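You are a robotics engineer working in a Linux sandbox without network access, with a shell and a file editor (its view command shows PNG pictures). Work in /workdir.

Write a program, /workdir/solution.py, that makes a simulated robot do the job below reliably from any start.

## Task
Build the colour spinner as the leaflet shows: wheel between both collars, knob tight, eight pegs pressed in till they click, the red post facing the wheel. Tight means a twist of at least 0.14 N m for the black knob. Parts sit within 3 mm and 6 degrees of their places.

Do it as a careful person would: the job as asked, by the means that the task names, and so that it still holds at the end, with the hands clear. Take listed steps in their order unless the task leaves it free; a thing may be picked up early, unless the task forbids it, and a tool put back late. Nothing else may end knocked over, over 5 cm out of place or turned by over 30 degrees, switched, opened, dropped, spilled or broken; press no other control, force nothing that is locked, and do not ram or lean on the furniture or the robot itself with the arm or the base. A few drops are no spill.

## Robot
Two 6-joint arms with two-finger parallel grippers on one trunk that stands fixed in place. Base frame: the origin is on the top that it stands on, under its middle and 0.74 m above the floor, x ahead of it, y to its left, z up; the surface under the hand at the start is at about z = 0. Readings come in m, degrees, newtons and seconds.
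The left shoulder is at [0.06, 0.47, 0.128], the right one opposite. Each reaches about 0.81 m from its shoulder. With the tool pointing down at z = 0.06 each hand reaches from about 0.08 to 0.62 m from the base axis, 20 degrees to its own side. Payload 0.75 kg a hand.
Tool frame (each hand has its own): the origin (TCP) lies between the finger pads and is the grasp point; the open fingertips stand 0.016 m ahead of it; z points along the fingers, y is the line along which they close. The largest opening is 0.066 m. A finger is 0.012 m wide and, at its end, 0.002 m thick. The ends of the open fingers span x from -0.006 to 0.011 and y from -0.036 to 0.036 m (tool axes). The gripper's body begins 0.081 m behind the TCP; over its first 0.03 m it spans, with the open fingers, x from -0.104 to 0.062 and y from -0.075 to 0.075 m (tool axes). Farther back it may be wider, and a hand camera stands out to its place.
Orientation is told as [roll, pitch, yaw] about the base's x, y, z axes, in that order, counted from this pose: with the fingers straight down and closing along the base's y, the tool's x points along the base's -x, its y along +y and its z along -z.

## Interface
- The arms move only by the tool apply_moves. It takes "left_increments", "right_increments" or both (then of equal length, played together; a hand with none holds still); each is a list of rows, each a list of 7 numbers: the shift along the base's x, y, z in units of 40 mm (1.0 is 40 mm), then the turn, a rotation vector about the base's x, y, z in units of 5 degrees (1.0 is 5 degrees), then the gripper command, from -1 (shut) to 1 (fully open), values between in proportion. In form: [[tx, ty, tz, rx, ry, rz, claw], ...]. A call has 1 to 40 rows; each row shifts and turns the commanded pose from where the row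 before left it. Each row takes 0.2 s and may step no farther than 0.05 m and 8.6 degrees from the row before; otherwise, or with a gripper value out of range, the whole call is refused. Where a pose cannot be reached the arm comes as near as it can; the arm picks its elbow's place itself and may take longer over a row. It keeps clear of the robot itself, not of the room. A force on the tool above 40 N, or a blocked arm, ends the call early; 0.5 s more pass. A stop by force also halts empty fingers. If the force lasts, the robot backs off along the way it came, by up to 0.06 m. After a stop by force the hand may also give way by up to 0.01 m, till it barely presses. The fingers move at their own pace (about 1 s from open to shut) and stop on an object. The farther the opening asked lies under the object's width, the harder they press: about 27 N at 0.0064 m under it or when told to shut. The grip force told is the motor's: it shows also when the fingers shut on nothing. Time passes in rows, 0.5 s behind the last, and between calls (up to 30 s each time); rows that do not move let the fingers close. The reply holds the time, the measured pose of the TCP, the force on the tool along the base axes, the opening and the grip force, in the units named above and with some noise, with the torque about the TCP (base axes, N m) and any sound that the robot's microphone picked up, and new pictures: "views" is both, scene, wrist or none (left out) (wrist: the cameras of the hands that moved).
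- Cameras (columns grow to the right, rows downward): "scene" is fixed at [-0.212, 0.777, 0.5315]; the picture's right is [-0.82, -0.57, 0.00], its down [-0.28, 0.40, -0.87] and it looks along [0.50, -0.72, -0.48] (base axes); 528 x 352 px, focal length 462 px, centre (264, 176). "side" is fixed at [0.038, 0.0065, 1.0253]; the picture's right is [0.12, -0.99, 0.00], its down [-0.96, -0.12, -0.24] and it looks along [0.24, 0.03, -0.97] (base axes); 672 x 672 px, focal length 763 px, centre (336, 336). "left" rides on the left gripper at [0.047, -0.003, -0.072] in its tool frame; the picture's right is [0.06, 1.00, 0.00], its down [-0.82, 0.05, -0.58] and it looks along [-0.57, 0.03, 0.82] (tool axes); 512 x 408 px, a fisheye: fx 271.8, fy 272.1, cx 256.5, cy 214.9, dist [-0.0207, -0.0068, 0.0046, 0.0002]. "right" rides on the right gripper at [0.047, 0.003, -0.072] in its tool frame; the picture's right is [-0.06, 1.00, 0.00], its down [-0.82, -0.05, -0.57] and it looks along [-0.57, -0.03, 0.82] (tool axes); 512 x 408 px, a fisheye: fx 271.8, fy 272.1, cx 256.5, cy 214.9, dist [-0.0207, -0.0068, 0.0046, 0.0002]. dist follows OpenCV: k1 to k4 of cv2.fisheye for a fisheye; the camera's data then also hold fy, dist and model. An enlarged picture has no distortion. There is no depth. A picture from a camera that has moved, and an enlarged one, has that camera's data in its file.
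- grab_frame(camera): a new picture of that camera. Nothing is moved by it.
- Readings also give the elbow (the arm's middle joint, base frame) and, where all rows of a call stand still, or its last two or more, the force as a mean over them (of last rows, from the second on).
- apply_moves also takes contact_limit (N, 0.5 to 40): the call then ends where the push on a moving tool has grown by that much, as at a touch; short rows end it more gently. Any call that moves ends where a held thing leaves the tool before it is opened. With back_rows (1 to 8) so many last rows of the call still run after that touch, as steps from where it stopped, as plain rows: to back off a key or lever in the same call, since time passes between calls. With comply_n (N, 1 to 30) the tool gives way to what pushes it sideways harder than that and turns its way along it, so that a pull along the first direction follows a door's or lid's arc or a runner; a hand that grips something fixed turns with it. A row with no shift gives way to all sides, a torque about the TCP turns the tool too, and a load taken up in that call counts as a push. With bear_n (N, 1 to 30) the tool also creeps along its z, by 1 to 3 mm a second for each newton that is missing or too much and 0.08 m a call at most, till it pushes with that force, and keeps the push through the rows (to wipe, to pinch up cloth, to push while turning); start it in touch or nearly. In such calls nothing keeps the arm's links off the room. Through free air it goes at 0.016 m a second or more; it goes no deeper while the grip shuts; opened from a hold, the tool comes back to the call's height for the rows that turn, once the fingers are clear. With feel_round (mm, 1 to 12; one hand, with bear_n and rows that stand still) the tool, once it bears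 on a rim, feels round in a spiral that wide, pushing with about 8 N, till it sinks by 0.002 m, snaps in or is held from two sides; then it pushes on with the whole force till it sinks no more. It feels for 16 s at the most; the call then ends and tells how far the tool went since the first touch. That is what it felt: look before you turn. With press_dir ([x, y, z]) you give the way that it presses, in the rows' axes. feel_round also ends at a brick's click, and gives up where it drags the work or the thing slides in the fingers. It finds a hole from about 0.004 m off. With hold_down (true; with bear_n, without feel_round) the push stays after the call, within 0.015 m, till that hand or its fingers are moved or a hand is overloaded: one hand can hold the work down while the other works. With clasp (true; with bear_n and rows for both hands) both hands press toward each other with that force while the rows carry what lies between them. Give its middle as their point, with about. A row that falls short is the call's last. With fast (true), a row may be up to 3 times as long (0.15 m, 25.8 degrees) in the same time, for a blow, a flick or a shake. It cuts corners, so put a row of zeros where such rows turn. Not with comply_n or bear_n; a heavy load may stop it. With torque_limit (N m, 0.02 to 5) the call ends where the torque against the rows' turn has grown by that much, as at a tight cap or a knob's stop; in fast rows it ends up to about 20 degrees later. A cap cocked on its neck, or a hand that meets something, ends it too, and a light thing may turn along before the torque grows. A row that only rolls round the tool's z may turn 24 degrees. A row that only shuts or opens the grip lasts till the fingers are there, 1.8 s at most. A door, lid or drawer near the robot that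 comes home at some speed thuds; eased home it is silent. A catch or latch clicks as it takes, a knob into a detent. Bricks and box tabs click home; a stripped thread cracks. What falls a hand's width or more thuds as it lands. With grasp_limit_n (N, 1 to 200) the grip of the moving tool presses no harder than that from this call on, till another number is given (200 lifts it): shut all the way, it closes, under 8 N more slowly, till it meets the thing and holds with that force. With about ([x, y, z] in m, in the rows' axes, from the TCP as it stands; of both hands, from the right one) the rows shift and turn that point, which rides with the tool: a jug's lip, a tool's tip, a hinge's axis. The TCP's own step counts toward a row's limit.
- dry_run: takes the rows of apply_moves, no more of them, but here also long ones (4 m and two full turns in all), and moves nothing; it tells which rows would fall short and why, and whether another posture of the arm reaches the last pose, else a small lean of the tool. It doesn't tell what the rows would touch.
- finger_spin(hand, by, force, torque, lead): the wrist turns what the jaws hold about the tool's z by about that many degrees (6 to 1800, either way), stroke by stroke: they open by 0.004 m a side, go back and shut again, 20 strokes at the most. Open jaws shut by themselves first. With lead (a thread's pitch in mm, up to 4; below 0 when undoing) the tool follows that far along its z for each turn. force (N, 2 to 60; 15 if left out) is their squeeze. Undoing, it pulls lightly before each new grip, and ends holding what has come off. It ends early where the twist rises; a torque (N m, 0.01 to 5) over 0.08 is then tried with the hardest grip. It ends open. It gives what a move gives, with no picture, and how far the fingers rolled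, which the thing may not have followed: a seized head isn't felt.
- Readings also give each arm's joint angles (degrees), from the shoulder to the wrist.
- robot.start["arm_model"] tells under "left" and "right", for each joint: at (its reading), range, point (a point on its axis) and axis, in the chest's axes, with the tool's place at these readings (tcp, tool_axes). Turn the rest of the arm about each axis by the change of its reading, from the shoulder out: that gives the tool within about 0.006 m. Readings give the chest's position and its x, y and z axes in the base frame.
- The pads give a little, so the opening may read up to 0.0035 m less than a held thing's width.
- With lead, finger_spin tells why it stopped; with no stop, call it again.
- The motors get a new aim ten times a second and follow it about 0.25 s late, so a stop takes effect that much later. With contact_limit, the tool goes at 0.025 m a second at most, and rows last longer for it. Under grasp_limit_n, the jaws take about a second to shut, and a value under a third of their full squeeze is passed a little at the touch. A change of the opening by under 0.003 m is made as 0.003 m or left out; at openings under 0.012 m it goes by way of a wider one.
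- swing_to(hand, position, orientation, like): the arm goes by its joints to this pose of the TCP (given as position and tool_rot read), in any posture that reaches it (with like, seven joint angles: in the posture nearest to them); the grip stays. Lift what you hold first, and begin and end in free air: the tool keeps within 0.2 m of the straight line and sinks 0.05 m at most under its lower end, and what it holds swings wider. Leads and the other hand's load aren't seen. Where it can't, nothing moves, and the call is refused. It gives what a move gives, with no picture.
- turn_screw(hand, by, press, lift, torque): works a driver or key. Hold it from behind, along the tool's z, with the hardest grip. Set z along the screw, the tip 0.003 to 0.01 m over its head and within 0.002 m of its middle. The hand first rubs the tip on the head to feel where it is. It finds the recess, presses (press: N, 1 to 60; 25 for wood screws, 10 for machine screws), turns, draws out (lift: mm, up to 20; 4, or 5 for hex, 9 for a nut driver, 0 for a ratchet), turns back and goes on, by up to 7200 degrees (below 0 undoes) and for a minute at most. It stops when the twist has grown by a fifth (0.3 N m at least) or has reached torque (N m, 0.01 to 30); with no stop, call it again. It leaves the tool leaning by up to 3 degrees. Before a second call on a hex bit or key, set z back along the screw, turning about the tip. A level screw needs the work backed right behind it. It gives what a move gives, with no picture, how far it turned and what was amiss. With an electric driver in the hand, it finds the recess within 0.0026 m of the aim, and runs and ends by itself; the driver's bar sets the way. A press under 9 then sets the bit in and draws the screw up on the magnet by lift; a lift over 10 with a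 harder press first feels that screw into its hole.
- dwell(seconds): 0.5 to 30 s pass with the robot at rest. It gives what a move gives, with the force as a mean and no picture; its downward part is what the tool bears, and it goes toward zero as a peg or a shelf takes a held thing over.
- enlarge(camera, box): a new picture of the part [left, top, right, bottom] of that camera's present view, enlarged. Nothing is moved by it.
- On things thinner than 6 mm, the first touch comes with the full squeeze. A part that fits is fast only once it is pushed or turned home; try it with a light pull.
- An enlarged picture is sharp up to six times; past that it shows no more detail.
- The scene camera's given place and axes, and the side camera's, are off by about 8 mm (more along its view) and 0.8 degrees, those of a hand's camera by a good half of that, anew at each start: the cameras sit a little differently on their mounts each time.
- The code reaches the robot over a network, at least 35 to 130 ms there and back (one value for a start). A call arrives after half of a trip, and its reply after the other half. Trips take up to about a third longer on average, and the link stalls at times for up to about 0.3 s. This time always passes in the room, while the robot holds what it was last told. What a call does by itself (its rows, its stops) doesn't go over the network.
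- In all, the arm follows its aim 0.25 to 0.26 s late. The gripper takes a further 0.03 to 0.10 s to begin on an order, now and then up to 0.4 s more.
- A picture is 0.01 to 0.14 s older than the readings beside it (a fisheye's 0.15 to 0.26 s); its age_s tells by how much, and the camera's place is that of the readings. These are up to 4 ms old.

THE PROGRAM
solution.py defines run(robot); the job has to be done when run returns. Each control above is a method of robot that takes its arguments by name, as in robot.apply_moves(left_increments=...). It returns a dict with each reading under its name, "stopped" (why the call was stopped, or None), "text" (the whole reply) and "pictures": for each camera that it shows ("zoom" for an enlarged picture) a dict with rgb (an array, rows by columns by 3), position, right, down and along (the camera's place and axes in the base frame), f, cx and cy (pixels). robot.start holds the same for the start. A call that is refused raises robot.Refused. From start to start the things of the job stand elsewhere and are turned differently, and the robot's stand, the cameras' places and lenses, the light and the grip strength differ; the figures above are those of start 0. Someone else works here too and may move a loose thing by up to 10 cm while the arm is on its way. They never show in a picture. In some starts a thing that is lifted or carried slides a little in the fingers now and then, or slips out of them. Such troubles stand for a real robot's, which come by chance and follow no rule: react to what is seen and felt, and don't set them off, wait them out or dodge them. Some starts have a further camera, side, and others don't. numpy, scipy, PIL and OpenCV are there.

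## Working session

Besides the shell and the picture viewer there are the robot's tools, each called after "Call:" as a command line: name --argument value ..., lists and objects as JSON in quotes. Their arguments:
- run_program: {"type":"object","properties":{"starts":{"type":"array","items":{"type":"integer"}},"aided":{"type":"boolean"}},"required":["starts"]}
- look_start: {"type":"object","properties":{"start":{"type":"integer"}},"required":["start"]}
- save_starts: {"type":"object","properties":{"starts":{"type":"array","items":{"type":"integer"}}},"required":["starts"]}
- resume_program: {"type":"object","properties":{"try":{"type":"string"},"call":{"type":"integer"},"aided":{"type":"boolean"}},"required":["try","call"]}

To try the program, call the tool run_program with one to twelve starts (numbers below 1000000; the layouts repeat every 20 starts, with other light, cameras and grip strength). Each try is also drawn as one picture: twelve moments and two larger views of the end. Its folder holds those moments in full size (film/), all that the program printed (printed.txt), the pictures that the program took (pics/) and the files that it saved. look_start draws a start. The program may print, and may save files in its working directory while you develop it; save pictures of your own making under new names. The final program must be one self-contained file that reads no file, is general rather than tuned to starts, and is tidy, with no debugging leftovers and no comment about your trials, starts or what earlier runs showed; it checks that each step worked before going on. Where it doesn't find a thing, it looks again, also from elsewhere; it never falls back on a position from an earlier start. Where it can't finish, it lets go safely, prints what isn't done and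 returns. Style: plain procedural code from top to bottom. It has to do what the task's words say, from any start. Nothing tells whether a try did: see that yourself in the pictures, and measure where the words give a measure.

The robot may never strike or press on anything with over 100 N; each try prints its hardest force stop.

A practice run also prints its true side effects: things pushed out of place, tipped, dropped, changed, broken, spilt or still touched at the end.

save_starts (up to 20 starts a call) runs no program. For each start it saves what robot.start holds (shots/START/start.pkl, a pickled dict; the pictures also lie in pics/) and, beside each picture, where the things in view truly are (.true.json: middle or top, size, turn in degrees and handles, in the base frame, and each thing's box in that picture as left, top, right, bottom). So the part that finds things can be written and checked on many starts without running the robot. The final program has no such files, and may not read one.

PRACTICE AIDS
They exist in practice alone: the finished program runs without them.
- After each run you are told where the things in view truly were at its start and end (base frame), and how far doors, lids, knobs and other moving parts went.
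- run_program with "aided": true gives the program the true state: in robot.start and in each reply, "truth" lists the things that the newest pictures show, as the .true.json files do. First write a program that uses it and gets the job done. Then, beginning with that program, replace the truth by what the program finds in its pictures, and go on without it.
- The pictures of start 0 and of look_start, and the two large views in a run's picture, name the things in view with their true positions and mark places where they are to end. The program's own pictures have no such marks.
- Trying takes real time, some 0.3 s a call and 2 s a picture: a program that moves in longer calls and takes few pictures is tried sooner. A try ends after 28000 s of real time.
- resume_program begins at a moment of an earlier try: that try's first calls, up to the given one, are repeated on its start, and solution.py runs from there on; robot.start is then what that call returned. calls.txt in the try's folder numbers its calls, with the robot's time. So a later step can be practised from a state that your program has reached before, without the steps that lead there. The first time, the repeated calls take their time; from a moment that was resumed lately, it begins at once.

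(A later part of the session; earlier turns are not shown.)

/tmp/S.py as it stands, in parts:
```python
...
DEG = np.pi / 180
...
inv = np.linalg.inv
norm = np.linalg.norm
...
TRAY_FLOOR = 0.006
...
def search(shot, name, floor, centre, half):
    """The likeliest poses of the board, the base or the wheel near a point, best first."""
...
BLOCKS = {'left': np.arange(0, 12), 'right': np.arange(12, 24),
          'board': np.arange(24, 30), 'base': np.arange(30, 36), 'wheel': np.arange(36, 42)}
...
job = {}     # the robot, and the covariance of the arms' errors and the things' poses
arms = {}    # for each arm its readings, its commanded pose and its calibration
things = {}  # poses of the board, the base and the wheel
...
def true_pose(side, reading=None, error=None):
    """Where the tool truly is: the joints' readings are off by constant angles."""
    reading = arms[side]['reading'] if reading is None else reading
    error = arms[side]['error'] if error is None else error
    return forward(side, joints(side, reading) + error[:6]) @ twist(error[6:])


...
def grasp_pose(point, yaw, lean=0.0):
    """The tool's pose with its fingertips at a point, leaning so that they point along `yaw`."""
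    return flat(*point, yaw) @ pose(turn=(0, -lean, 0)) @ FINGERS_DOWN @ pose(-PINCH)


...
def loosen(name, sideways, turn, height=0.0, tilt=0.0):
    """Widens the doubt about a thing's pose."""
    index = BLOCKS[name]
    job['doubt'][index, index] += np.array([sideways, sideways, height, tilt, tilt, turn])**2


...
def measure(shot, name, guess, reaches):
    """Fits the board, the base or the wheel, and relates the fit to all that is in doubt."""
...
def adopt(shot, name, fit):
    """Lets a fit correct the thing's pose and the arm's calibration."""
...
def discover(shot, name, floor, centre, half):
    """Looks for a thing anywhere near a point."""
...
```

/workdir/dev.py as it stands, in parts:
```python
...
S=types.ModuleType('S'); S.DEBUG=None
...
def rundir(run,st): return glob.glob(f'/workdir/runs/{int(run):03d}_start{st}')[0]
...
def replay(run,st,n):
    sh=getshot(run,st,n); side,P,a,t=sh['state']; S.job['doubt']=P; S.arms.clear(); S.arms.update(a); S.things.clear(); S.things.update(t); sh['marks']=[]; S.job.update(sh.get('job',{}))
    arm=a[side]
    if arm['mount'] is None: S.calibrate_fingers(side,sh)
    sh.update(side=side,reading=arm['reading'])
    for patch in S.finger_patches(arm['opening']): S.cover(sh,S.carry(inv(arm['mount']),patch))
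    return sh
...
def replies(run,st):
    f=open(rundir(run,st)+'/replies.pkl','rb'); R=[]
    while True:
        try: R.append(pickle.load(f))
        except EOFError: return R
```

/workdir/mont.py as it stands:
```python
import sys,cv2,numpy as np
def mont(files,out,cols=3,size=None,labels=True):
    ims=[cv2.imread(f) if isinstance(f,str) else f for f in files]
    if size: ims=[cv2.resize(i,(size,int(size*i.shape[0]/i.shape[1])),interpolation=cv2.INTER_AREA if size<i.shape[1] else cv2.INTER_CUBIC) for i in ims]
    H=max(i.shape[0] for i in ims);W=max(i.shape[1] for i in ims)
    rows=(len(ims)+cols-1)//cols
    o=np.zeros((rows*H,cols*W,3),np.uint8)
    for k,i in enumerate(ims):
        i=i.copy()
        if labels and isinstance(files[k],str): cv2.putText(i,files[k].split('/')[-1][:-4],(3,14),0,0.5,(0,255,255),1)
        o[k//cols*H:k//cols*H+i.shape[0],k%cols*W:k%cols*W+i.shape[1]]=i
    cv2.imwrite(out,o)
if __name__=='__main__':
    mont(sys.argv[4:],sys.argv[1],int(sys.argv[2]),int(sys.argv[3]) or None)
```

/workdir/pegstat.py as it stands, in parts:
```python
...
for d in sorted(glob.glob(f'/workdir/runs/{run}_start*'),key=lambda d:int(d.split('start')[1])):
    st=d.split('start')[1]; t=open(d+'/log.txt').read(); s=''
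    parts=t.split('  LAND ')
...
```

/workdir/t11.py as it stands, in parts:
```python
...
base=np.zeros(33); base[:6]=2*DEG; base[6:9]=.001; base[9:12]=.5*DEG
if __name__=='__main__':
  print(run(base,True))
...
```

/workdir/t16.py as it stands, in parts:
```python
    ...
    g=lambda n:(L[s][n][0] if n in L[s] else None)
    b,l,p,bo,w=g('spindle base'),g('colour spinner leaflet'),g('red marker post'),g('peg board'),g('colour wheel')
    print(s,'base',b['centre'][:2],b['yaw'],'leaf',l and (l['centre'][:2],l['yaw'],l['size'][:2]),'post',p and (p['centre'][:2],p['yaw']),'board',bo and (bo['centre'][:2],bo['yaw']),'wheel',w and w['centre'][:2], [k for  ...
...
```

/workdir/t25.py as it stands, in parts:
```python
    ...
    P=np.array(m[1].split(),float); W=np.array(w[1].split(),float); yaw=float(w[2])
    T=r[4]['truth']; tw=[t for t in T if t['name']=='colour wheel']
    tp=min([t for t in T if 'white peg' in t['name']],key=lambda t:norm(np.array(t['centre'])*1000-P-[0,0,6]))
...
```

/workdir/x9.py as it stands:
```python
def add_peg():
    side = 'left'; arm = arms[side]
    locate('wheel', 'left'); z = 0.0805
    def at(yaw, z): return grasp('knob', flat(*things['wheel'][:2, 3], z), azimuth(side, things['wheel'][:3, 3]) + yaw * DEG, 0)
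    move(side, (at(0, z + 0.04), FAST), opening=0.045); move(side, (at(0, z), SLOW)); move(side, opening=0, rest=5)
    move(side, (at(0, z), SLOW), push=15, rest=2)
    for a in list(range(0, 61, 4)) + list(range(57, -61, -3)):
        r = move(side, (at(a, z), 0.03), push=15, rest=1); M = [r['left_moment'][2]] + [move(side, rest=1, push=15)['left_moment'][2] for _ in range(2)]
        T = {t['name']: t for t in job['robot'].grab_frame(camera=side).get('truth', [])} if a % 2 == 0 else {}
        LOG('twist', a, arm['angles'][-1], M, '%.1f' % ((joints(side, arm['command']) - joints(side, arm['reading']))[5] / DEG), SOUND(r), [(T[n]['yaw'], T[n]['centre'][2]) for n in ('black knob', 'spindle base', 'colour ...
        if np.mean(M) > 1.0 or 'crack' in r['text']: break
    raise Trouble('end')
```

View /workdir/v/a.png

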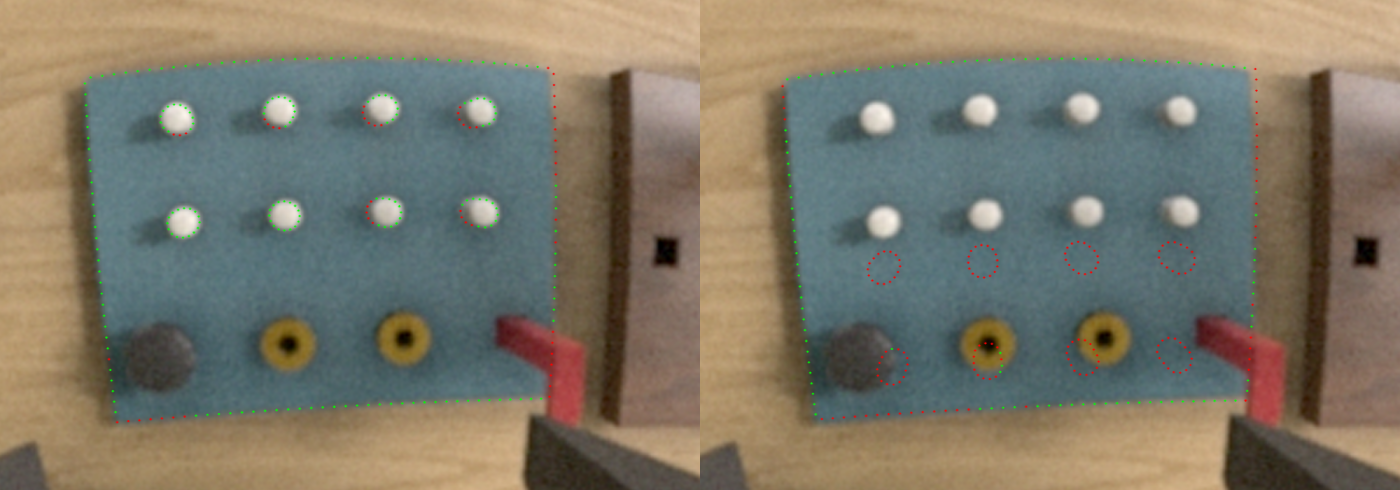

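```bash
cd /workdir && cat > t30.py <<'E'
from dev import *
import re,sys
S.LOG=lambda *a:0; S.DEBUG=None
def truth(run,st):
    T={}
    for r in replies(run,st)[:8]+replies(run,st)[8:12]:
        for t in r[4].get('truth',[]) or []: T.setdefault(t['name'],t)
    return {n:np.array(T[k]['centre'][:2]) for n,k in (('board','peg board'),('base','spindle base'),('wheel','colour wheel'))}
def load(run,st):
    L=open(rundir(run,st)+'/log.txt').read().split('CHECK 1 ')[0].split('TROUBLE')[0]; out=[]
    for p in L.split('SHOT ')[1:]:
        m=re.search(r'(see|lost|not found) (\w+)',p)
        if m:
            sh=replay(run,st,int(p.split()[0])); out.append((sh,m[2],S.arms[sh['side']]['mount']))
    return out
def prior(side,sig,pos,pts):
    P=np.diag(np.r_[np.array(sig)*DEG,[0.0006]*3,[0.3*DEG]*3]**2)
    if pos:
        I=inv(P)
        for pt in pts:
            tool=grasp_pose((pt[0],pt[1]*(1 if side=='left' else -1),pt[2]),0)
            J=np.array([(S.true_pose(side,tool,e)-tool)[:3,3]/1e-5 for e in 1e-5*np.eye(12)]).T
            I+=J.T@J/pos**2
        P=inv(I)
    return P
def survey(shots,sig,pos,pts):
    S.things.clear(); P=np.zeros((42,42))
    for side in S.arms:
        S.arms[side]['error']=np.zeros(12); P[np.ix_(BLOCKS[side],BLOCKS[side])]=prior(side,sig,pos,pts)
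    S.job['doubt']=P; sh_=[]; inn=[]
    for sh,name,mount in shots:
        S.arms[sh['side']]['mount']=mount
        if name not in S.things: S.discover(sh,name,TRAY_FLOOR*(name=='wheel'),sh['reading'][:2,3],0.2)
        else:
            S.loosen(name,0.0003,0.1*DEG); fit=S.measure(sh,name,S.things[name],(9,5)); sh_.append(fit['share'])
            if fit['share']>0.55: S.adopt(sh,name,fit); inn.append(norm(fit['shift'][:3])*1000)
    return sh_,inn
if __name__=='__main__':
  CF=[([1,.5,.5,2.2,1.5,2.5],0,[]),([1.5,.8,.8,3,2.2,3],0.003,[(0.33,0.2,0.1)]),([1.5,.8,.8,3,2.2,3],0.002,[(0.33,0.2,0.2)])]
  E=[[] for c in CF]
  for st in (1,2,3,4,5,7,8,10,11,14,17):
    shots=load(23,st); T=truth(23,st)
    for k,c in enumerate(CF):
        sh,inn=survey(shots,*c); e=np.concatenate([(S.things[n][:2,3]-T[n])*1000 if n in S.things else [np.nan]*2 for n in T]); E[k].append(e)
        print(st,k,np.round(e),'share %.2f %.2f'%(np.mean(sh),min(sh)),'inn %.1f'%np.mean(inn),np.round(S.arms['right']['error'][:6]/DEG,1),np.round(S.arms['left']['error'][:6]/DEG,1))
  for e in E: print(np.nanmean(e,0),np.sqrt(np.nanmean(np.square(e),0)))
E
time python3 t30.py
```

```text
1 0 [ 2. -1. -3.  2. -2.  1.] share 0.96 0.90 inn 2.4 [-0.3 -0.2  0.1  0.3 -0.5 -2.1] [-0.7 -0.1 -0.3  1.9  1.1 -4.6]
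1 1 [ 1. -1. -6. -0. -2. -2.] share 0.95 0.90 inn 1.9 [-0.2 -0.4  0.3  0.3 -0.6 -2. ] [-1.3  0.1 -0.4  1.9  1.1 -4.8]
1 2 [ 1. -1. -5. -0. -2. -2.] share 0.95 0.90 inn 1.8 [-0.2 -0.4  0.4  0.3 -0.6 -2. ] [-1.2  0.2 -0.5  1.9  1.1 -4.8]
2 0 [-5. -2. -1.  3. -2.  2.] share 0.97 0.91 inn 1.2 [ 0.4 -0.1 -0.1 -1.5  1.9  1.7] [-0.5 -0.  -0.1  2.   1.  -0.9]
2 1 [-5.  0. -4.  1. -2.  0.] share 0.97 0.91 inn 1.2 [ 0.6  0.2 -0.4 -1.6  1.8  1.7] [-1.   0.1 -0.2  2.   1.  -0.9]
2 2 [-5.  3. -4.  0. -2. -0.] share 0.97 0.91 inn 1.5 [ 0.7  0.5 -0.8 -1.5  1.9  1.3] [-1.   0.1 -0.3  2.   1.  -0.9]
3 0 [ 1. -2. 14.  2.  9.  3.] share 0.95 0.89 inn 1.5 [-0.3 -0.2 -0.   0.4 -0.1 -1.6] [ 0.8  0.2 -0.2 -0.1 -2.4 -1.2]
3 1 [ 0. -2.  9. -0.  8.  0.] share 0.95 0.89 inn 1.9 [-0.2 -0.3  0.1  0.4 -0.1 -1.6] [ 0.2  0.  -0.  -0.1 -2.4 -1.3]
3 2 [ 0. -1.  8. -0.  7. -0.] share 0.95 0.89 inn 2.1 [-0.2 -0.2  0.1  0.4 -0.1 -1.6] [ 0.1 -0.1  0.1 -0.1 -2.4 -1.3]
4 0 [ 4. -3.  3. -1.  3. -2.] share 0.97 0.94 inn 1.5 [ 1.1 -0.2  0.2 -2.9 -1.8  2. ] [ 0.7 -0.4  0.2 -2.4 -0.9 -0.4]
4 1 [ 1. -3.  5.  1.  3.  0.] share 0.97 0.94 inn 1.4 [ 1.5 -0.6  0.8 -2.9 -1.9  2.2] [ 1.2 -0.5  0.3 -2.5 -1.  -0.5]
4 2 [ 0. -4.  6.  1.  3.  1.] share 0.97 0.94 inn 1.4 [ 1.6 -0.8  1.  -3.  -1.9  2.4] [ 1.3 -0.5  0.4 -2.4 -1.  -0.5]
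5 0 [-1. -3.  1. -0.  1.  1.] share 0.94 0.89 inn 2.6 [ 1.7  0.   0.  -4.2 -0.4  2.6] [-0.2 -0.1 -0.   0.6 -0.3 -0.8]
5 1 [-4. -3.  0. -1.  1.  0.] share 0.95 0.89 inn 2.1 [ 2.1 -0.1  0.2 -4.1 -0.5  2.7] [-0.4 -0.1  0.   0.6 -0.3 -0.9]
5 2 [-4. -3.  0. -1.  1.  0.] share 0.95 0.89 inn 2.0 [ 2.2 -0.2  0.3 -4.2 -0.5  2.8] [-0.4 -0.1  0.   0.6 -0.3 -0.9]
7 0 [12. -3. -6. -3. -4. -2.] share 0.80 0.46 inn 1.6 [-1.9 -0.6 -0.4  4.7  0.4 -0.9] [ 0.5 -0.2 -0.  -2.8  1.1 -2.8]
7 1 [ 4. -1. -1. -1. -2.  1.] share 0.95 0.89 inn 2.9 [-3.2 -0.5  0.4  6.4  0.7 -6.1] [ 1.3 -0.1 -0.1 -2.8  1.1 -2.7]
7 2 [ 6. -1.  0. -1. -1.  1.] share 0.95 0.91 inn 3.0 [-3.4 -0.2  0.1  6.4  0.7 -6.2] [ 1.5  0.  -0.2 -2.9  1.1 -2.8]
8 0 [1. 2. 4. 3. 4. 3.] share 0.94 0.85 inn 2.2 [-0.6 -0.4  0.   2.5 -0.9  0.3] [-0.9 -0.1  0.1  2.9 -1.5 -1.5]
8 1 [ 4. -2.  0.  2.  2.  1.] share 0.94 0.85 inn 2.3 [-1.1 -0.7  0.4  2.5 -1.1  0.6] [-1.4 -0.3  0.3  3.  -1.6 -1.6]
8 2 [ 4. -2. -1.  2.  1.  1.] share 0.95 0.86 inn 2.3 [-1.2 -0.8  0.5  2.5 -1.1  0.6] [-1.5 -0.4  0.5  3.  -1.6 -1.6]
10 0 [-8. -4. -0.  1.  1.  1.] share 0.83 0.20 inn 2.1 [ 0.6 -0.2  0.3 -2.1  2.2  0.4] [-0.9  0.2 -0.3  2.  -0.  -0.8]
10 1 [-9. -1. -2.  1.  0. -0.] share 0.83 0.19 inn 2.4 [ 1.  -0.   0.1 -2.1  2.1  0.4] [-1.1  0.3 -0.4  2.   0.  -0.8]
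10 2 [-8.  1. -2.  1. -0. -0.] share 0.83 0.19 inn 2.5 [ 1.1  0.2 -0.2 -2.1  2.   0.5] [-1.2  0.2 -0.3  2.   0.  -0.8]
11 0 [-2.  0.  2.  0.  1.  2.] share 0.95 0.87 inn 1.9 [ 0.4 -0.1 -0.1 -0.3  0.3  2.6] [-0.1  0.1 -0.1  1.   0.   2.8]
11 1 [-1. -1. -0. -1.  1.  0.] share 0.95 0.88 inn 1.8 [ 0.2 -0.1 -0.1 -0.3  0.3  2.7] [-0.5  0.1 -0.1  1.   0.1  2.8]
11 2 [-1. -1. -1. -1.  0.  0.] share 0.95 0.87 inn 1.8 [ 0.2 -0.  -0.1 -0.3  0.3  2.6] [-0.5  0.1 -0.1  1.   0.1  2.8]
14 0 [-2. -2. -0.  2. -1.  1.] share 0.95 0.89 inn 2.0 [ 0.5 -0.1 -0.2 -1.4  0.9  0.8] [-1.   0.1 -0.3  2.9  0.2  0.9]
14 1 [-3. -1. -4.  1. -2. -0.] share 0.95 0.89 inn 1.9 [ 0.7  0.  -0.3 -1.4  0.9  0.8] [-1.5  0.1 -0.3  2.9  0.2  0.9]
14 2 [-3. -1. -4.  0. -2. -0.] share 0.95 0.89 inn 1.9 [ 0.7  0.1 -0.4 -1.4  0.9  0.8] [-1.5  0.1 -0.3  2.9  0.2  0.9]
17 0 [-2.  3. -4. -1. -3. -1.] share 0.96 0.92 inn 1.3 [ 0.1 -0.2  0.1  1.  -0.6  1.8] [ 0.6 -0.4  0.1 -1.8  0.9  1.3]
17 1 [ 1.  0. -2.  0. -3. -0.] share 0.96 0.92 inn 1.2 [-0.4 -0.4  0.4  1.  -0.7  2. ] [ 0.9 -0.3  0.  -1.8  0.8  1.3]
17 2 [ 1. -0. -1. -0. -2.  0.] share 0.96 0.92 inn 1.3 [-0.4 -0.5  0.4  0.9 -0.7  2. ] [ 0.9 -0.2 -0.1 -1.8  0.8  1.2]
[ 0.04 -1.38  0.78  0.84  0.55  0.76] [5.1  2.49 5.09 2.13 3.73 1.89]
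[-0.9  -1.27 -0.38  0.18  0.19  0.09] [3.8  1.65 4.22 0.82 3.09 0.81]
[-0.73 -0.94 -0.39  0.12  0.2   0.1 ] [3.99 1.93 3.91 0.85 2.62 0.8 ]
real	0m30.547s
user	0m30.595s
sys	0m0.112s
```

```bash
cd /workdir && sed -n 616,660p runs/023_start4/log.txt | grep -v spot | cut -c1-120,300-420 ; echo ======; sed -n 98,135p runs/023_start14/log.txt | grep -v spot | cut -c1-130,300-420; python3 - <<'E'
from dev import *
for st,key in ((4,'left the tool'),(14,'left the tool')):
    R=replies(23,st)
    i=[k for k,r in enumerate(R) if r[4]['stopped'] and key in r[4]['stopped']][0]
    print(R[i][0],[l for l in R[i][4]['text'].split('\n') if not l.startswith(('left','right','chest'))])
    for r in R[i-1:i+9]:
        T=[(t['name'],t['centre'],t['tilt']) for t in r[4].get('truth',[]) or [] if ('peg' in t['name'] and st==4 and 'board' not in t['name']) or ('wheel' in t['name'] and st==14)]
        if T: print(r[0],T)
E
```

```text
see board 0.73 70 [0.5 0.6 0. ] [ 0.  -0.1  0. ] at [ 296.3 -134.3   -0.1] -89.7 err [ 1.1  0.3 -0.4 -2.9 -1.6  1.8]
   refit peg [286.2 -66.5  14.1] 0.90
  move r 665.9 [286.3 -66.6  34.4] miss [ 0.9  1.4 -1. ] [-0.   0.5 -0.5  0.   0.3  0. ] dq [ 0.1  2.3  2.4 -0.1 -4.9  0
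SHOT 91 right
see board 0.73 62 [-0.3 -0.1  0.1] [-0.   0.  -0.1] at [ 296.3 -133.9   -0. ] -89.8 err [ 1.1  0.3 -0.4 -2.9 -1.6  1.8]
   refit peg [286.2 -66.4  14.4] 0.88
   pick miss [-1.1 -0.2  1.9]
  move r 669.4 [285.7 -67.8  36.3] miss [0.4 0.2 0.4] [-0.  -0.  -0.  -0.  -0.1  0.2] dq [ 0.1 -0.5  0.5 -0.1 -0.2  0.1]
SHOT 92 right
see board 0.74 64 [0.2 0.  0.1] [ 0. -0. -0.] at [ 296.3 -134.1   -0. ] -89.8 err [ 1.1  0.3 -0.4 -2.9 -1.6  1.8]
   refit peg [286.1 -66.8  14.5] 0.90
   pick miss [-0.8 -0.2 -0.2]
  move r 671.4 [285.9 -68.6  35.1] miss [ 0.1 -0.9 -1.2] [ 0.   0.1 -0.  -0.3  0.2  0.3] dq [0. 0. 0. 0. 0. 0.] F [ 0.4 
STOP stopped in row 6 (right hand): the held thing left the tool; the commanded pose is now the measured one stopped in 
TROUBLE the right arm was stopped
  move l 674.4 [360.7 382.7 197.8] miss [0. 0. 0.] [0. 0. 0. 0. 0. 0.] dq [0. 0. 0. 0. 0. 0.] F [ 0.4 -1.  -0.8] M [2. 0
  move r 676.0 [286.5 -67.4  58. ] miss [-0.4 -0.4 -0.2] [ 0.   0.  -0.  -0.1  0.2  0.2] dq [0. 0. 0. 0. 0. 0.] F [-0.3 
  move r 678.6 [288.2 -59.6 142.1] miss [ 1.9  7.7 11. ] [ 0.3 -0.1 -1.7  0.   0.2 -0.3] dq [ 0.  -5.7 -7.1  0.1 12.8 -0
  move r 681.8 [213.3  35.  189.3] miss [-1.6  2.2  2.9] [ 0.1  0.2 -0.8  0.3  0.4 -0.5] dq [ 11.5  10.5 -24.1   1.2  13
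SHOT 93 right
   align 0.0 12.4 [0.]
see wheel 0.92 179 [ 0.1  0.1 -0.1] [0.1 0.  0.1] at [241.3 131.3  36.8] 67.7 err [ 1.1  0.3 -0.4 -2.9 -1.6  1.8]
sectors [3.7 5.4 5.8 6.  4.1 5.4 5.8 6. ]
  move r 686.4 [ 341.8 -132.   190.4] miss [1.5 2.1 4.3] [ 0.1  0.1 -0.9 -0.2  0.2 -0.3] dq [-22.7  -4.6   5.4  -0.7  19
SHOT 94 right
see board 0.60 93 [-0.1 -0.7 -0.1] [-0.  -0.   0.1] at [ 295.6 -134.    -0. ] -89.8 err [ 1.1  0.3 -0.4 -2.9 -1.6  1.8]
PICK peg right lean 20 yaw 61 end 74 0.99
  move r 691.0 [284.3 -64.   63.3] miss [-0.7  3.4  0.9] [ 0.3  0.3 -0.7 -0.2  0.2  0. ] dq [ 10.7  -0.8  29.2  -0.4 -47
SHOT 95 right
see board 0.68 65 [0.6 0.5 0.1] [-0. -0.  0.] at [ 296.1 -134.5   -0. ] -89.8 err [ 1.1  0.3 -0.4 -2.9 -1.6  1.8]
   refit peg [286.8 -66.1  14.2] 0.92
  move r 693.8 [286.5 -66.   36.5] miss [0.5 1.8 1. ] [-0.1  0.2 -0.5  0.6  0.4 -0.9] dq [-0.5  2.4  2.4  0.3 -4.8 -0.2]
SHOT 96 right
see board 0.65 55 [-0.2 -0.   0.1] [-0.   0.  -0.1] at [ 296.1 -134.3   -0. ] -89.8 err [ 1.1  0.3 -0.4 -2.9 -1.6  1.8]
   refit peg [286.6 -66.2  14.3] 0.85
   pick miss [-2.1  0.2 -0.1]
  move r 697.3 [285.7 -66.7  35.9] miss [0.  1.  0.1] [ 0.2  0.1 -0.2 -0.5  0.1  0.1] dq [ 0.1 -0.2  0.6 -0.7 -0.4  1.1]
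SHOT 97 right
see board 0.66 56 [-0.   0.1  0.2] [-0.  0.  0.] at [ 296.2 -134.3   -0. ] -89.8 err [ 1.1  0.3 -0.4 -2.9 -1.6  1.8]
   refit peg [286.8 -66.2  14.4] 0.85
   pick miss [-0.8  0.7  0.2]
  move r 699.3 [284.9 -66.4  35.7] miss [-0.9  0.3 -0.2] [ 0.  -0.   0.1  0.4 -0.1 -0.1] dq [0. 0. 0. 0. 0. 0.] F [ 0.3 
  move r 702.2 [286.1 -65.1  66.9] miss [1.2 1.3 1.2] [-0.   0.1 -0.4 -0.1  0.2 -0.1] dq [ 0.  -3.  -2.1  0.   5.1 -0.1]
======
see wheel 1.00 194 [ 0.5 -0.1  0.3] [-0.1  0.   0. ] at [285.6 311.    5.5] 14.5 err [-1.3  0.2 -0.4  2.9  0.2  1.1]
  move l 100.6 [288.4 309.5  37.1] miss [ 1.2 -0.4  0.1] [ 0.   0.2 -0.3  0.1  0.2 -0.1] dq [-0.1  3.7  2.3  0.2 -6.1 -0.3] F [ 0.
SHOT 23 left
see wheel 0.93 152 [ 0.1 -0.   0.3] [-0.1 -0.1 -0. ] at [285.9 310.9   5.7] 14.5 err [-1.3  0.2 -0.4  2.9  0.2  1.1]
   pick miss [-1.1  0.3  0.1]
  move l 102.6 [288.6 309.2  36.8] miss [ 0.  -0.2 -0.3] [-0.   0.   0.1  0.  -0.2 -0. ] dq [0. 0. 0. 0. 0. 0.] F [-0.2  0.9  3.4]
  move l 105.4 [287.6 310.   65.9] miss [-1.   0.8 -0.9] [ 0.   0.1  0.1 -0.   0.1  0.1] dq [-0.  -3.9 -2.7 -0.   6.5  0.1] F [ 0.
SHOT 24 left
   held wheel 0.86 [ 0.  -0.1  0.2] [-0.3 -0.2  0.1] in tool [ 3.1 -0.1 30.9] world [284.9 311.9  35. ] [-0.1  0.1]
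  move r 107.8 [ 185.8 -117.   187.7] miss [0.2 0.2 1.5] [ 0.  -0.1 -0.2 -0.1  0.1  0.2] dq [ 47.1  -7.4  13.4  -6.9 -30.3 -10.2] 
STOP stopped in row 4 (left hand): the held thing left the tool; the commanded pose is now the measured one stopped in row 4 (left
TROUBLE the left arm was stopped
  move l 110.8 [287.  301.6 158.3] miss [-0.3 -0.6  0.3] [-0.1  0.  -0.1 -0.1  0.1 -0. ] dq [0. 0. 0. 0. 0. 0.] F [-0.3 -0.4 -0.6]
  move r 112.8 [ 186.  -116.5  188.1] miss [ 0.  -0.1 -0. ] [-0. -0.  0.  0. -0. -0.] dq [0. 0. 0. 0. 0. 0.] F [0.3 0.4 0.7] M [1.
  move r 115.3 [ 366.3 -322.9  195.5] miss [ 2.3 -2.9 -0.5] [-0.5  0.2 -0.1 -0.2 -0.   0.1] dq [-47.1   7.8 -13.6   7.   30.2   9.
  move l 118.5 [301.   30.1 188.3] miss [-0.6  0.9  2.3] [-0.1 -0.3  0.1  0.2  0.1  0.1] dq [-24.7  43.7 -63.6   0.   19.  -61. ] 
SHOT 25 left
see base 0.92 114 [-0.4 -0.2  0.1] [-0.  -0.1 -0. ] at [257.9  29.5  -0.2] -166.2 err [-1.3  0.2 -0.4  2.9  0.2  1.1]
  move l 121.7 [329.6 311.  187.1] miss [-0.3  0.   1.1] [ 0.1 -0.3  0.1 -0.1 -0.2  0.1] dq [ 30.8 -38.4  53.7  -0.1 -15.2  30.5] 
SHOT 26 left
see wheel 1.00 211 [-1.1 -0.  -0. ] [-0.   0.   1.6] at [285.  310.7   5.6] 16.0 err [-1.3  0.2 -0.4  2.9  0.2  1.1]
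sectors [2.7 6.8 7.  7.  5.  6.8 7.  7. ]
PICK wheel left lean 0 yaw -35 end -64 0.99
  move l 125.4 [287.5 309.8  66.2] miss [0.8 0.3 0.6] [-0.1 -0.2  0.1  0.3 -0.2 -0.1] dq [ -4.9   2.4  22.5   0.3 -24.6  30.2] F [
SHOT 27 left
see wheel 1.00 197 [0.2 0.1 0.2] [0.  0.1 0. ] at [285.2 310.8   5.7] 16.1 err [-1.3  0.2 -0.4  2.9  0.2  1.2]
  move l 128.4 [285.9 309.3  37.5] miss [-0.9 -0.4  0.3] [ 0.1 -0.1  0.1 -0.4  0.   0.5] dq [ 0.1  3.9  2.4 -0.3 -6.   0.1] F [0.4
SHOT 28 left
see wheel 0.92 152 [-0.  -0.   0.2] [-0.1 -0.1  0. ] at [285.2 310.7   5.8] 16.1 err [-1.3  0.2 -0.4  2.9  0.2  1.2]
   pick miss [ 0.6 -0.8 -0.2]
  move l 130.2 [285.6 309.4  36.7] miss [-0.3  0.2 -0.8] [ 0.   0.1  0.1 -0.  -0.1  0. ] dq [0. 0. 0. 0. 0. 0.] F [ 0.6 -2.   7.7]
  move l 133.0 [285.7 309.9  66.4] miss [ 0.   0.4 -0.4] [ 0.   0.1  0.   0.1  0.  -0.2] dq [-0.  -3.9 -2.7  0.   6.6 -0. ] F [-1.
SHOT 29 left
   held wheel 0.86 [0.1 0.  0. ] [-0.3 -0.1  0.1] in tool [ 1.   0.1 30.9] world [284.8 310.4  35.5] [-0.3  0.2]
  move r 135.6 [ 186.7 -120.5  186.4] miss [ 0.6 -3.6  0.2] [-0.3 -0.6  0.5  0.1  0.1  0.5] dq [ 47.6  -8.1  14.3  -6.7 -30.4 -10.
  move l 138.9 [271.9  33.9 145. ] miss [-1.4  2.  -3.7] [-0.1  0.2  0.4  0.3  0.2 -0.2] dq [-28.7  33.2 -63.1  -0.   30.3   0.1] 
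  move r 140.1 [ 186.7 -119.3  187.2] miss [0.  0.1 0.1] [ 0.  0. -0. -0.  0.  0.] dq [0. 0. 0. 0. 0. 0.] F [ 0.1 -1.9 -0.2] M [-1
SHOT 30 right
244 ['clock: 673.2', 'stopped in row 6 (right hand): the held thing left the tool; the commanded pose is now the measured one']
243 [('white peg', [0.281, -0.066, 0.02], 0), ('white peg', [0.263, 0.069, 0.052], 1), ('white peg', [0.3, 0.106, 0.052], 0), ('white peg', [0.3, 0.159, 0.052], 1), ('white peg', [0.233, -0.066, 0.02], 0), ('white peg', [0.233, -0.111, 0.02], 0), ('white peg', [0.232, -0.155, 0.02], 0), ('white peg', [0.232, -0.2, 0.02], 0)]
244 [('white peg', [0.281, -0.065, 0.02], 0), ('white peg', [0.263, 0.069, 0.052], 1), ('white peg', [0.3, 0.106, 0.052], 0), ('white peg', [0.3, 0.159, 0.052], 1), ('white peg', [0.232, -0.066, 0.02], 0), ('white peg', [0.232, -0.111, 0.02], 0), ('white peg', [0.232, -0.156, 0.02], 0), ('white peg', [0.232, -0.201, 0.02], 0)]
245 [('white peg', [0.281, -0.065, 0.02], 0), ('white peg', [0.263, 0.069, 0.052], 1), ('white peg', [0.3, 0.106, 0.052], 0), ('white peg', [0.3, 0.159, 0.052], 1), ('white peg', [0.232, -0.066, 0.02], 0), ('white peg', [0.232, -0.111, 0.02], 0), ('white peg', [0.232, -0.156, 0.02], 0), ('white peg', [0.232, -0.201, 0.02], 0)]
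246 [('white peg', [0.281, -0.065, 0.02], 0), ('white peg', [0.263, 0.069, 0.052], 1), ('white peg', [0.3, 0.106, 0.052], 0), ('white peg', [0.3, 0.159, 0.052], 1), ('white peg', [0.232, -0.066, 0.02], 0), ('white peg', [0.232, -0.111, 0.02], 0), ('white peg', [0.232, -0.156, 0.02], 0), ('white peg', [0.232, -0.201, 0.02], 0)]
247 [('white peg', [0.281, -0.065, 0.02], 0), ('white peg', [0.263, 0.069, 0.052], 1), ('white peg', [0.3, 0.106, 0.052], 0), ('white peg', [0.3, 0.159, 0.052], 1), ('white peg', [0.232, -0.066, 0.02], 0), ('white peg', [0.232, -0.111, 0.02], 0), ('white peg', [0.232, -0.156, 0.02], 0), ('white peg', [0.232, -0.201, 0.02], 0)]
248 [('white peg', [0.281, -0.065, 0.02], 0), ('white peg', [0.263, 0.069, 0.052], 1), ('white peg', [0.3, 0.106, 0.052], 0), ('white peg', [0.3, 0.159, 0.052], 1), ('white peg', [0.232, -0.066, 0.02], 0), ('white peg', [0.232, -0.111, 0.02], 0), ('white peg', [0.232, -0.156, 0.02], 0), ('white peg', [0.232, -0.201, 0.02], 0)]
249 [('white peg', [0.281, -0.065, 0.02], 0), ('white peg', [0.263, 0.069, 0.052], 1), ('white peg', [0.3, 0.106, 0.052], 0), ('white peg', [0.3, 0.159, 0.052], 1), ('white peg', [0.232, -0.066, 0.02], 0), ('white peg', [0.232, -0.111, 0.02], 0), ('white peg', [0.232, -0.156, 0.02], 0), ('white peg', [0.232, -0.201, 0.02], 0)]
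250 [('white peg', [0.281, -0.065, 0.02], 0), ('white peg', [0.263, 0.069, 0.052], 1), ('white peg', [0.3, 0.106, 0.052], 0), ('white peg', [0.3, 0.159, 0.052], 1), ('white peg', [0.232, -0.066, 0.02], 0), ('white peg', [0.232, -0.111, 0.02], 0), ('white peg', [0.232, -0.156, 0.02], 0), ('white peg', [0.232, -0.201, 0.02], 0)]
251 [('white peg', [0.281, -0.065, 0.02], 0), ('white peg', [0.263, 0.069, 0.052], 1), ('white peg', [0.3, 0.106, 0.052], 0), ('white peg', [0.3, 0.159, 0.052], 1), ('white peg', [0.232, -0.066, 0.02], 0), ('white peg', [0.232, -0.111, 0.02], 0), ('white peg', [0.232, -0.156, 0.02], 0), ('white peg', [0.232, -0.201, 0.02], 0)]
252 [('white peg', [0.281, -0.065, 0.02], 0), ('white peg', [0.263, 0.069, 0.052], 1), ('white peg', [0.3, 0.106, 0.052], 0), ('white peg', [0.3, 0.159, 0.052], 1), ('white peg', [0.232, -0.066, 0.02], 0), ('white peg', [0.232, -0.111, 0.02], 0), ('white peg', [0.232, -0.156, 0.02], 0), ('white peg', [0.232, -0.201, 0.02], 0)]
36 ['clock: 109.2', 'stopped in row 4 (left hand): the held thing left the tool; the commanded pose is now the measured one']
35 [('colour wheel', [0.285, 0.311, 0.052], 0), ('wheel tray', [0.286, 0.311, 0.007], 0)]
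36 [('colour wheel', [0.285, 0.311, 0.022], 0), ('wheel tray', [0.286, 0.311, 0.007], 0)]
37 [('colour wheel', [0.285, 0.311, 0.022], 0), ('wheel tray', [0.286, 0.311, 0.007], 0)]
38 [('colour wheel', [0.285, 0.311, 0.022], 0), ('wheel tray', [0.286, 0.311, 0.007], 0)]
39 [('colour wheel', [0.285, 0.311, 0.022], 0), ('wheel tray', [0.286, 0.311, 0.007], 0)]
40 [('colour wheel', [0.285, 0.311, 0.022], 0), ('wheel tray', [0.286, 0.311, 0.007], 0)]
41 [('colour wheel', [0.285, 0.311, 0.022], 0)]
42 [('colour wheel', [0.285, 0.311, 0.022], 0), ('wheel tray', [0.286, 0.311, 0.007], 0)]
43 [('colour wheel', [0.285, 0.311, 0.022], 0), ('wheel tray', [0.286, 0.311, 0.007], 0)]
44 [('colour wheel', [0.285, 0.311, 0.022], 0), ('wheel tray', [0.286, 0.311, 0.007], 0)]
```

```bash
cd /workdir && sed -n 40,66p runs/023_start5/log.txt | grep -v "  move" | cut -c1-130 ; echo =====; sed -n 160,197p runs/023_start1/log.txt | grep -v "  move\|spot" | cut -c1-150; echo ====; sed -n 895,952p runs/023_start17/log.txt | grep -v "spot" | cut -c1-200; echo ===; sed -n 1225,1262p runs/023_start5/log.txt | grep -v "spot\|  move" | cut -c1-160
```

```text
   spot collar [ 287.7 -160.7   14.1] -0 0.97
   spot collar [ 292.8 -106.6   14.3] -0 0.94
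   spot knob [ 282.2 -218.4   14.2] 9 0.85
   spot peg [ 223.7 -198.6   14.1] -0 0.96
   spot peg [ 227.8 -153.5   14.1] -0 0.92
   spot peg [236.1 -63.3  14.2] -0 0.81
   spot peg [ 232.  -108.3   14.1] 0 0.77
   spot post [298.  -49.3  14.2] -5 0.68
PICK collar right lean 25 yaw -6 end 68 0.87
SHOT 12 right
see board 0.75 39 [-0.6  1.5  0.3] [0.  0.1 0.1] at [ 241.8 -131.6    0.2] -95.0 err [ 1.7  0.2 -0.1 -4.2 -0.5  2.2]
   refit collar [ 289.5 -159.3   14.1] 0.00
TROUBLE the collar is not where it was
SHOT 13 right
see base 0.86 160 [ 0.6 -0.1 -0. ] [-0.  -0.1  0. ] at [276.7 107.7  -0.3] 174.3 err [ 1.7  0.2 -0.1 -4.2 -0.5  2.2]
   seated collar [-0.1 -0.1 -0.5] 0.33 0.00
SHOT 14 right
see board 0.91 138 [ 0.3 -1.   0.2] [-0.  0.  0.] at [ 241.1 -131.8    0.1] -94.9 err [ 1.7  0.2 -0.1 -4.2 -0.6  2.1]
   spot collar [ 274.6 -133.9   14.1] 0 0.96
   spot collar [ 293.6 -106.3   14.1] 0 0.93
   spot knob [ 283.8 -218.2   14.2] 10 0.83
=====
see board 0.95 53 [-0.2 -0.3  0.1] [ 0.   0.  -0.1] at [ 285.6 -131.8    0. ] -88.8 err [ 0.1  0.  -0.2  0.2 -0.5 -2.3]
   refit collar [ 335.3 -100.8   14.8] 0.64
   pick miss [-0.5 -0.3 -0.1]
SHOT 33 right
   held collar 0.79 [ 0.6 -0.1 -0.2] [ 0.2 -1.  -0. ] in tool [ 7.7 -0.1 21.5] world [ 334.2 -102.    42.6] [ 0.1 -0.6]
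SHOT 34 right
   held collar 0.86 [ 0.3 -0.1 -0.3] [-0.1 -0.4 -0. ] in tool [ 7.5 -0.2 22. ] world [230.4 131.5 127.7] [-0.1 -1.6]
   align 0.0 22.5 [0.1]
see wheel 0.96 141 [-0.3  0.2  0.1] [ 0.1 -0.   0.1] at [234.  129.8  36.2] 164.8 err [ 0.1  0.  -0.2  0.2 -0.5 -2.3]
SHOT 35 right
   held collar 0.83 [-0.  0.  0.] [ 0.  -0.1 -0. ] in tool [ 7.5 -0.1 21.9] world [233.3 129.8  97.3] [ 0.1 -0.1]
   align 0.0 26.9 [0.2]
see wheel 0.99 143 [-0.2  0.1 -0. ] [-0.1 -0.   0.1] at [234.1 129.7  36.2] 164.8 err [ 0.1  0.  -0.2  0.2 -0.5 -2.3]
   hover miss [ 0.1  0.8 -0.8]
SHOT 36 right
   align -0.5 18.2 [0.1]
see wheel 0.94 239 [ 0.6 -0.3  0.4] [-0.1  0.1  0.3] at [233.5 130.1  36.3] 164.6 err [ 0.1  0.  -0.2  0.2 -0.5 -2.2]
sectors [4.5 6.6 6.4 6.2 5.1 6.6 6.3 6.3]
   seated collar [ 0.6 -0.1  0.9] 0.85 0.25
TROUBLE the collar is not seated
SHOT 37 right
   align 0.5 17.6 [0.]
see wheel 0.89 228 [-0.3  0.2 -0.1] [ 0.1  0.  -0.3] at [233.7 129.8  36.3] 164.8 err [ 0.1  0.  -0.2  0.2 -0.5 -2.2]
sectors [4.6 6.6 6.4 6.2 5.1 6.5 6.3 6.3]
   seated collar [ 0.7 -0.3  0.6] 0.85 0.38
CHECK 4 call 66
====
   hover miss [3.  2.8 7.4]
  move r 841.8 [231.9  74.5  92.1] miss [-2.   3.4  7. ] [ 0.2 -0.4 -0.5  0.2  0.  -0.2] dq [-0.4  0.1  1.2  0.1 -0.9 -0.3] F [-2.5 -0.3 15.2] M [-12.   7.  -3.] lead [-1.2  2.2  1.3 -0.2 -0.1 -0.5] w
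SHOT 129 right
   held peg 0.96 [ 0.   0.1 -0. ] [ 0.   0.2 -0. ] in tool [ 4.1 -0.2 20.6] world [231.9  76.4  71.1] [-0.2 -0.7]
   align 0.0 3.0 [1.6]
see wheel 0.84 88 [-0.  -0.3 -0. ] [-0.2 -0.   0.3] at [282.6 122.4  36.3] 135.9 err [-0.2 -0.4  0.1  0.8 -0.6  2. ]
   hover miss [3.8 2.5 7.3]
  move r 844.0 [232.6  73.6  92.1] miss [-1.8  2.7  7.2] [ 0.2 -0.5 -0.4  0.3  0.  -0.2] dq [-0.3  0.2  0.9 -0.1 -0.4  0.1] F [-1.7 -0.8 18.4] M [-4. 10.  1.] lead [-1.2  2.5  1.4 -0.4 -0.1 -0.4] w 0.
SHOT 130 right
   held peg 0.88 [-0.   0.1 -0. ] [ 0.   0.2 -0. ] in tool [ 4.1 -0.1 20.6] world [232.6  75.5  71.1] [-0.  -0.7]
   align 0.5 2.8 [1.1]
see wheel 0.85 89 [ 0.   0.1 -0. ] [-0.1  0.   0.7] at [282.5 122.4  36.3] 136.6 err [-0.2 -0.4  0.1  0.8 -0.6  2. ]
   hover miss [3.6 2.4 7.5]
  move r 846.3 [233.4  72.   91.5] miss [ 0.9  4.4 19.8] [ 0.1 -1.7 -0.5 -0.  -0.2  0.1] dq [-0.2 -0.2  4.4  0.3 -4.1 -0.8] F [-2.3  0.1 20.7] M [-5.  6.  1.] lead [-1.3  2.8  1.9 -0.4  0.1 -0.5] w 0.
  LAND 2.4 5.0 [ 1.8  1.5 24.9] [-2.3  0.1 20.7]
  move r 851.3 [240.6  74.3  72.9] miss [8.  1.8 2.7] [-0.6 -0.  -0.2 -0.4 -0.9 -0.1] dq [-0.1  1.9  0.8  0.7 -1.6 -0.5] F [ 0.5  5.9 16.2] M [-11.  -4.   0.] lead [-0.6  2.6  1.6 -0.   0.8 -0.3] w 0.
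  SWEPT [ 4.2 -5.6  6.2] [ 0.5  5.9 16.2]
  move r 852.4 [244.   74.5  63.9] miss [ 3.3  0.2 -2.8] [-0.3  0.3 -0.  -0.1 -0.5 -0.4] dq [ 0.   0.4  0.6  0.1 -0.9 -0.1] F [-0.1  4.3 17.8] M [-9.  4. -3.] lead [-0.9  2.7  1.6 -0.5  0.6 -0. ] w 0.
  PRESS 4 [ 4.5 -8.9 -2.8] [-0.1  4.3 17.8] False
  move r 853.6 [244.5  74.2  63.7] miss [ 3.8 -0.1 -2.9] [-0.2  0.4 -0.1 -0.4 -0.3 -0.2] dq [ 0.3 -0.3  0.   0.1  0.5  0.4] F [-0.6  2.2 19.5] M [13. -3. 11.] lead [-0.4  3.2  2.  -0.5  1.   0.4] w 0.
  PRESS 8 [ 4.2 -9.4 -2.9] [-0.6  2.2 19.5] False
  move r 854.8 [244.6  74.1  63.6] miss [ 4.  -0.2 -3. ] [-0.1  0.4 -0.1 -0.8 -0.4  0. ] dq [ 0.2 -0.4  0.1  0.4  0.3  0.2] F [-0.1  3.2 24.9] M [10.  2. 12.] lead [-0.5  3.7  2.2 -0.4  1.2  0.2] w 0.
  PRESS 12 [ 4.1 -9.6 -3. ] [-0.1  3.2 24.9] False
  move r 855.9 [244.6  74.1  63.5] miss [ 4.  -0.2 -3.1] [-0.1  0.4 -0.1 -0.8 -0.4 -0. ] dq [ 0.1 -0.4  0.1  0.8  0.4 -0. ] F [ 1.3  5.4 28.4] M [2. 6. 8.] lead [-0.5  4.1  2.4 -0.6  1.4  0.2] w 0.011
  PRESS 15 [ 4.1 -9.6 -3.1] [ 1.3  5.4 28.4] False
  move r 857.1 [244.7  74.   63.4] miss [ 4.1 -0.3 -3.2] [-0.1  0.3  0.  -0.9 -0.5  0.1] dq [ 0.1 -0.4  0.1  0.8  0.4  0. ] F [-0.3  3.7 31.3] M [ 7.  6. 17.] lead [-0.5  4.5  2.4 -0.7  1.6  0.1] w 0.
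  PRESS 18 [ 4.  -9.7 -3.2] [-0.3  3.7 31.3] False
  move r 858.4 [244.9  73.8  64. ] miss [ 0.2 -0.2 -0.4] [-0.  -0.   0.1 -0.1 -0.1  0.2] dq [-0.  -0.1 -0.1 -0.   0.1  0. ] F [-1.3 -0.2  7.5] M [-3. 10.  2.] lead [-0.7  1.1  0.3 -0.3  0.3 -0. ] w 0.
  move r 859.8 [249.7  69.1  66.3] miss [  4.7  -4.9 -12.6] [-0.4  0.9  0.7 -0.8 -0.4 -0.2] dq [ 0.  -0.8 -1.5 -0.2  2.3  0.3] F [ 0.7  2.7 -0.9] M [ 7. -4.  9.] lead [-0.3  0.2 -0.3  0.   0.6  0.3] w
SHORT clock: 862.0
left_position: [0.3655, 0.3805, 0.1966]
left_tool_rot: [1.5, -1.4, -0.1]
left_contact_force: [0.6, -0.1, -0.7]
left_mean force: [0.24, 0.1, -0.28]
left_moment: [0.01, -0.02, 0.03]
left_grip_width: 0.0659
left_grip_force: 0.0
left_joint angles: [17.5, -7.9, 0.0, 105.0, -1.8, 82.1, 17.7]
left_elbow: [0.077, 0.4651, 0.433]
right_position: [0.2429, 0.0613, 0.1076]
right_tool_rot: [-0.2, -11.7, 90.7]
right_contact_force: [0.2, -0.4, 0.2]
right_mean force: [-0.24, -0.66, 0.64]
right_moment: [-0.01, -0.04, -0.05]
right_grip_width: 0.0116
right_grip_force: 26.7
right_joint angles: [69.6, 36.2, 0.0, 59.8, 4.2, 73.0, -21.9]
right_elbow: [0.139, -0.2589, 0.3348]
right joints allow a turn about the tool's z of: [190.0, -150.0]
chest position: [-0.0, -0.0001, 0.1281]
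chest axes: [[1.0, 0.0, 0.0], [0.0, 1.0, 0.0], [0.0, 0.0, 1.0]]
heard: pop
TROUBLE the right arm fell short
  move l 863.1 [361.8 381.8 198.2] miss [ 0.  0. -0.] [0. 0. 0. 0. 0. 0.] dq [0. 0. 0. 0. 0. 0.] F [-0.2  0.8  0.1] M [-1.  3. -6.] lead [ 0.1  0.2  0.3 -0.1  0.1 -0.1] w 0.0659 0.0 
  move r 864.7 [244.6  60.3 139. ] miss [ 2.5 -3.2 -6.9] [-0.1  0.4  0.6 -0.8  0.1 -0.2] dq [ 0.  -0.4 -5.9 -0.1  6.3  0.6] F [-0.4 -1.8 -1.4] M [ 1. -1.  2.] lead [-0.6  0.7 -0.2  0.   0.1  0.4] w 0.
SHORT clock: 867.5
left_position: [0.3655, 0.3805, 0.1966]
left_tool_rot: [1.5, -1.4, -0.1]
===
   held post 1.00 [-0.5  0.2  0.4] [ 0.4 -1.4  0.1] in tool [11.8 -0.5 60.9] world [179.4 122.2  41.2] [-1.6 -0.3]
see base 0.65 46 [-0.1  0.4  0. ] [ 0. -0.  0.] at [273.5 113.6  -0.4] 175.7 err [-0.4  0.1 -0.1  0.5 -0.4 -1.6]
   hover miss [-1.5  1.5  0.5]
SHOT 191 left
   held post 0.89 [-0.1  0.2  0.1] [ 0.2 -0.   0.1] in tool [11.8 -0.3 60.8] world [180.3 122.   39.6] [ 0.3 -0.4]
see base 0.64 45 [0.2 0.1 0. ] [-0.  -0.  -0.1] at [273.3 113.5  -0.4] 175.6 err [-0.3  0.1 -0.1  0.5 -0.4 -1.6]
   hover miss [-0.4  1.2 -1.1]
SHOT 192 left
   held post 0.90 [-0. -0. -0.] [ 0.  -0.6  0.1] in tool [11.8 -0.4 60.8] world [181.1 120.2  39.9] [-0.7  0.1]
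see base 0.58 42 [-0.   0.1  0.1] [-0.  -0.  -0.1] at [273.3 113.4  -0.4] 175.5 err [-0.3  0.1 -0.1  0.5 -0.4 -1.6]
   hover miss [ 0.4 -0.6 -0.8]
  PRESS 8 [-0.6 -0.6  0.8] [-0.8  0.6 14.7]
   TRUTH red marker post [0.199, 0.121, 0.048] 176.0 2
  PRESS 14 [-0.4 -0.6  0.6] [-0.2  1.5 18. ]
   TRUTH red marker post [0.199, 0.12, 0.048] 176.0 2
  PRESS 20 [-0.9 -0.9  0.4] [-1.2  1.5 20.8]
   TRUTH red marker post [0.199, 0.12, 0.049] 176.0 1
  PRESS 26 [-3.  -0.5 -1.1] [ 0.8  1.6 23.6]
   TRUTH red marker post [0.198, 0.12, 0.049] 176.0 1
SHOT 193 left
see base 0.84 70 [ 0.3 -0.9  0. ] [ 0.  -0.   0.1] at [273.  114.3  -0.4] 175.6 err [-0.3  0.1 -0.1  0.5 -0.4 -1.6]
   seated post [0. 0. 0.] 0.00 0.00
TROUBLE the post is not seated
SHOT 194 left
```

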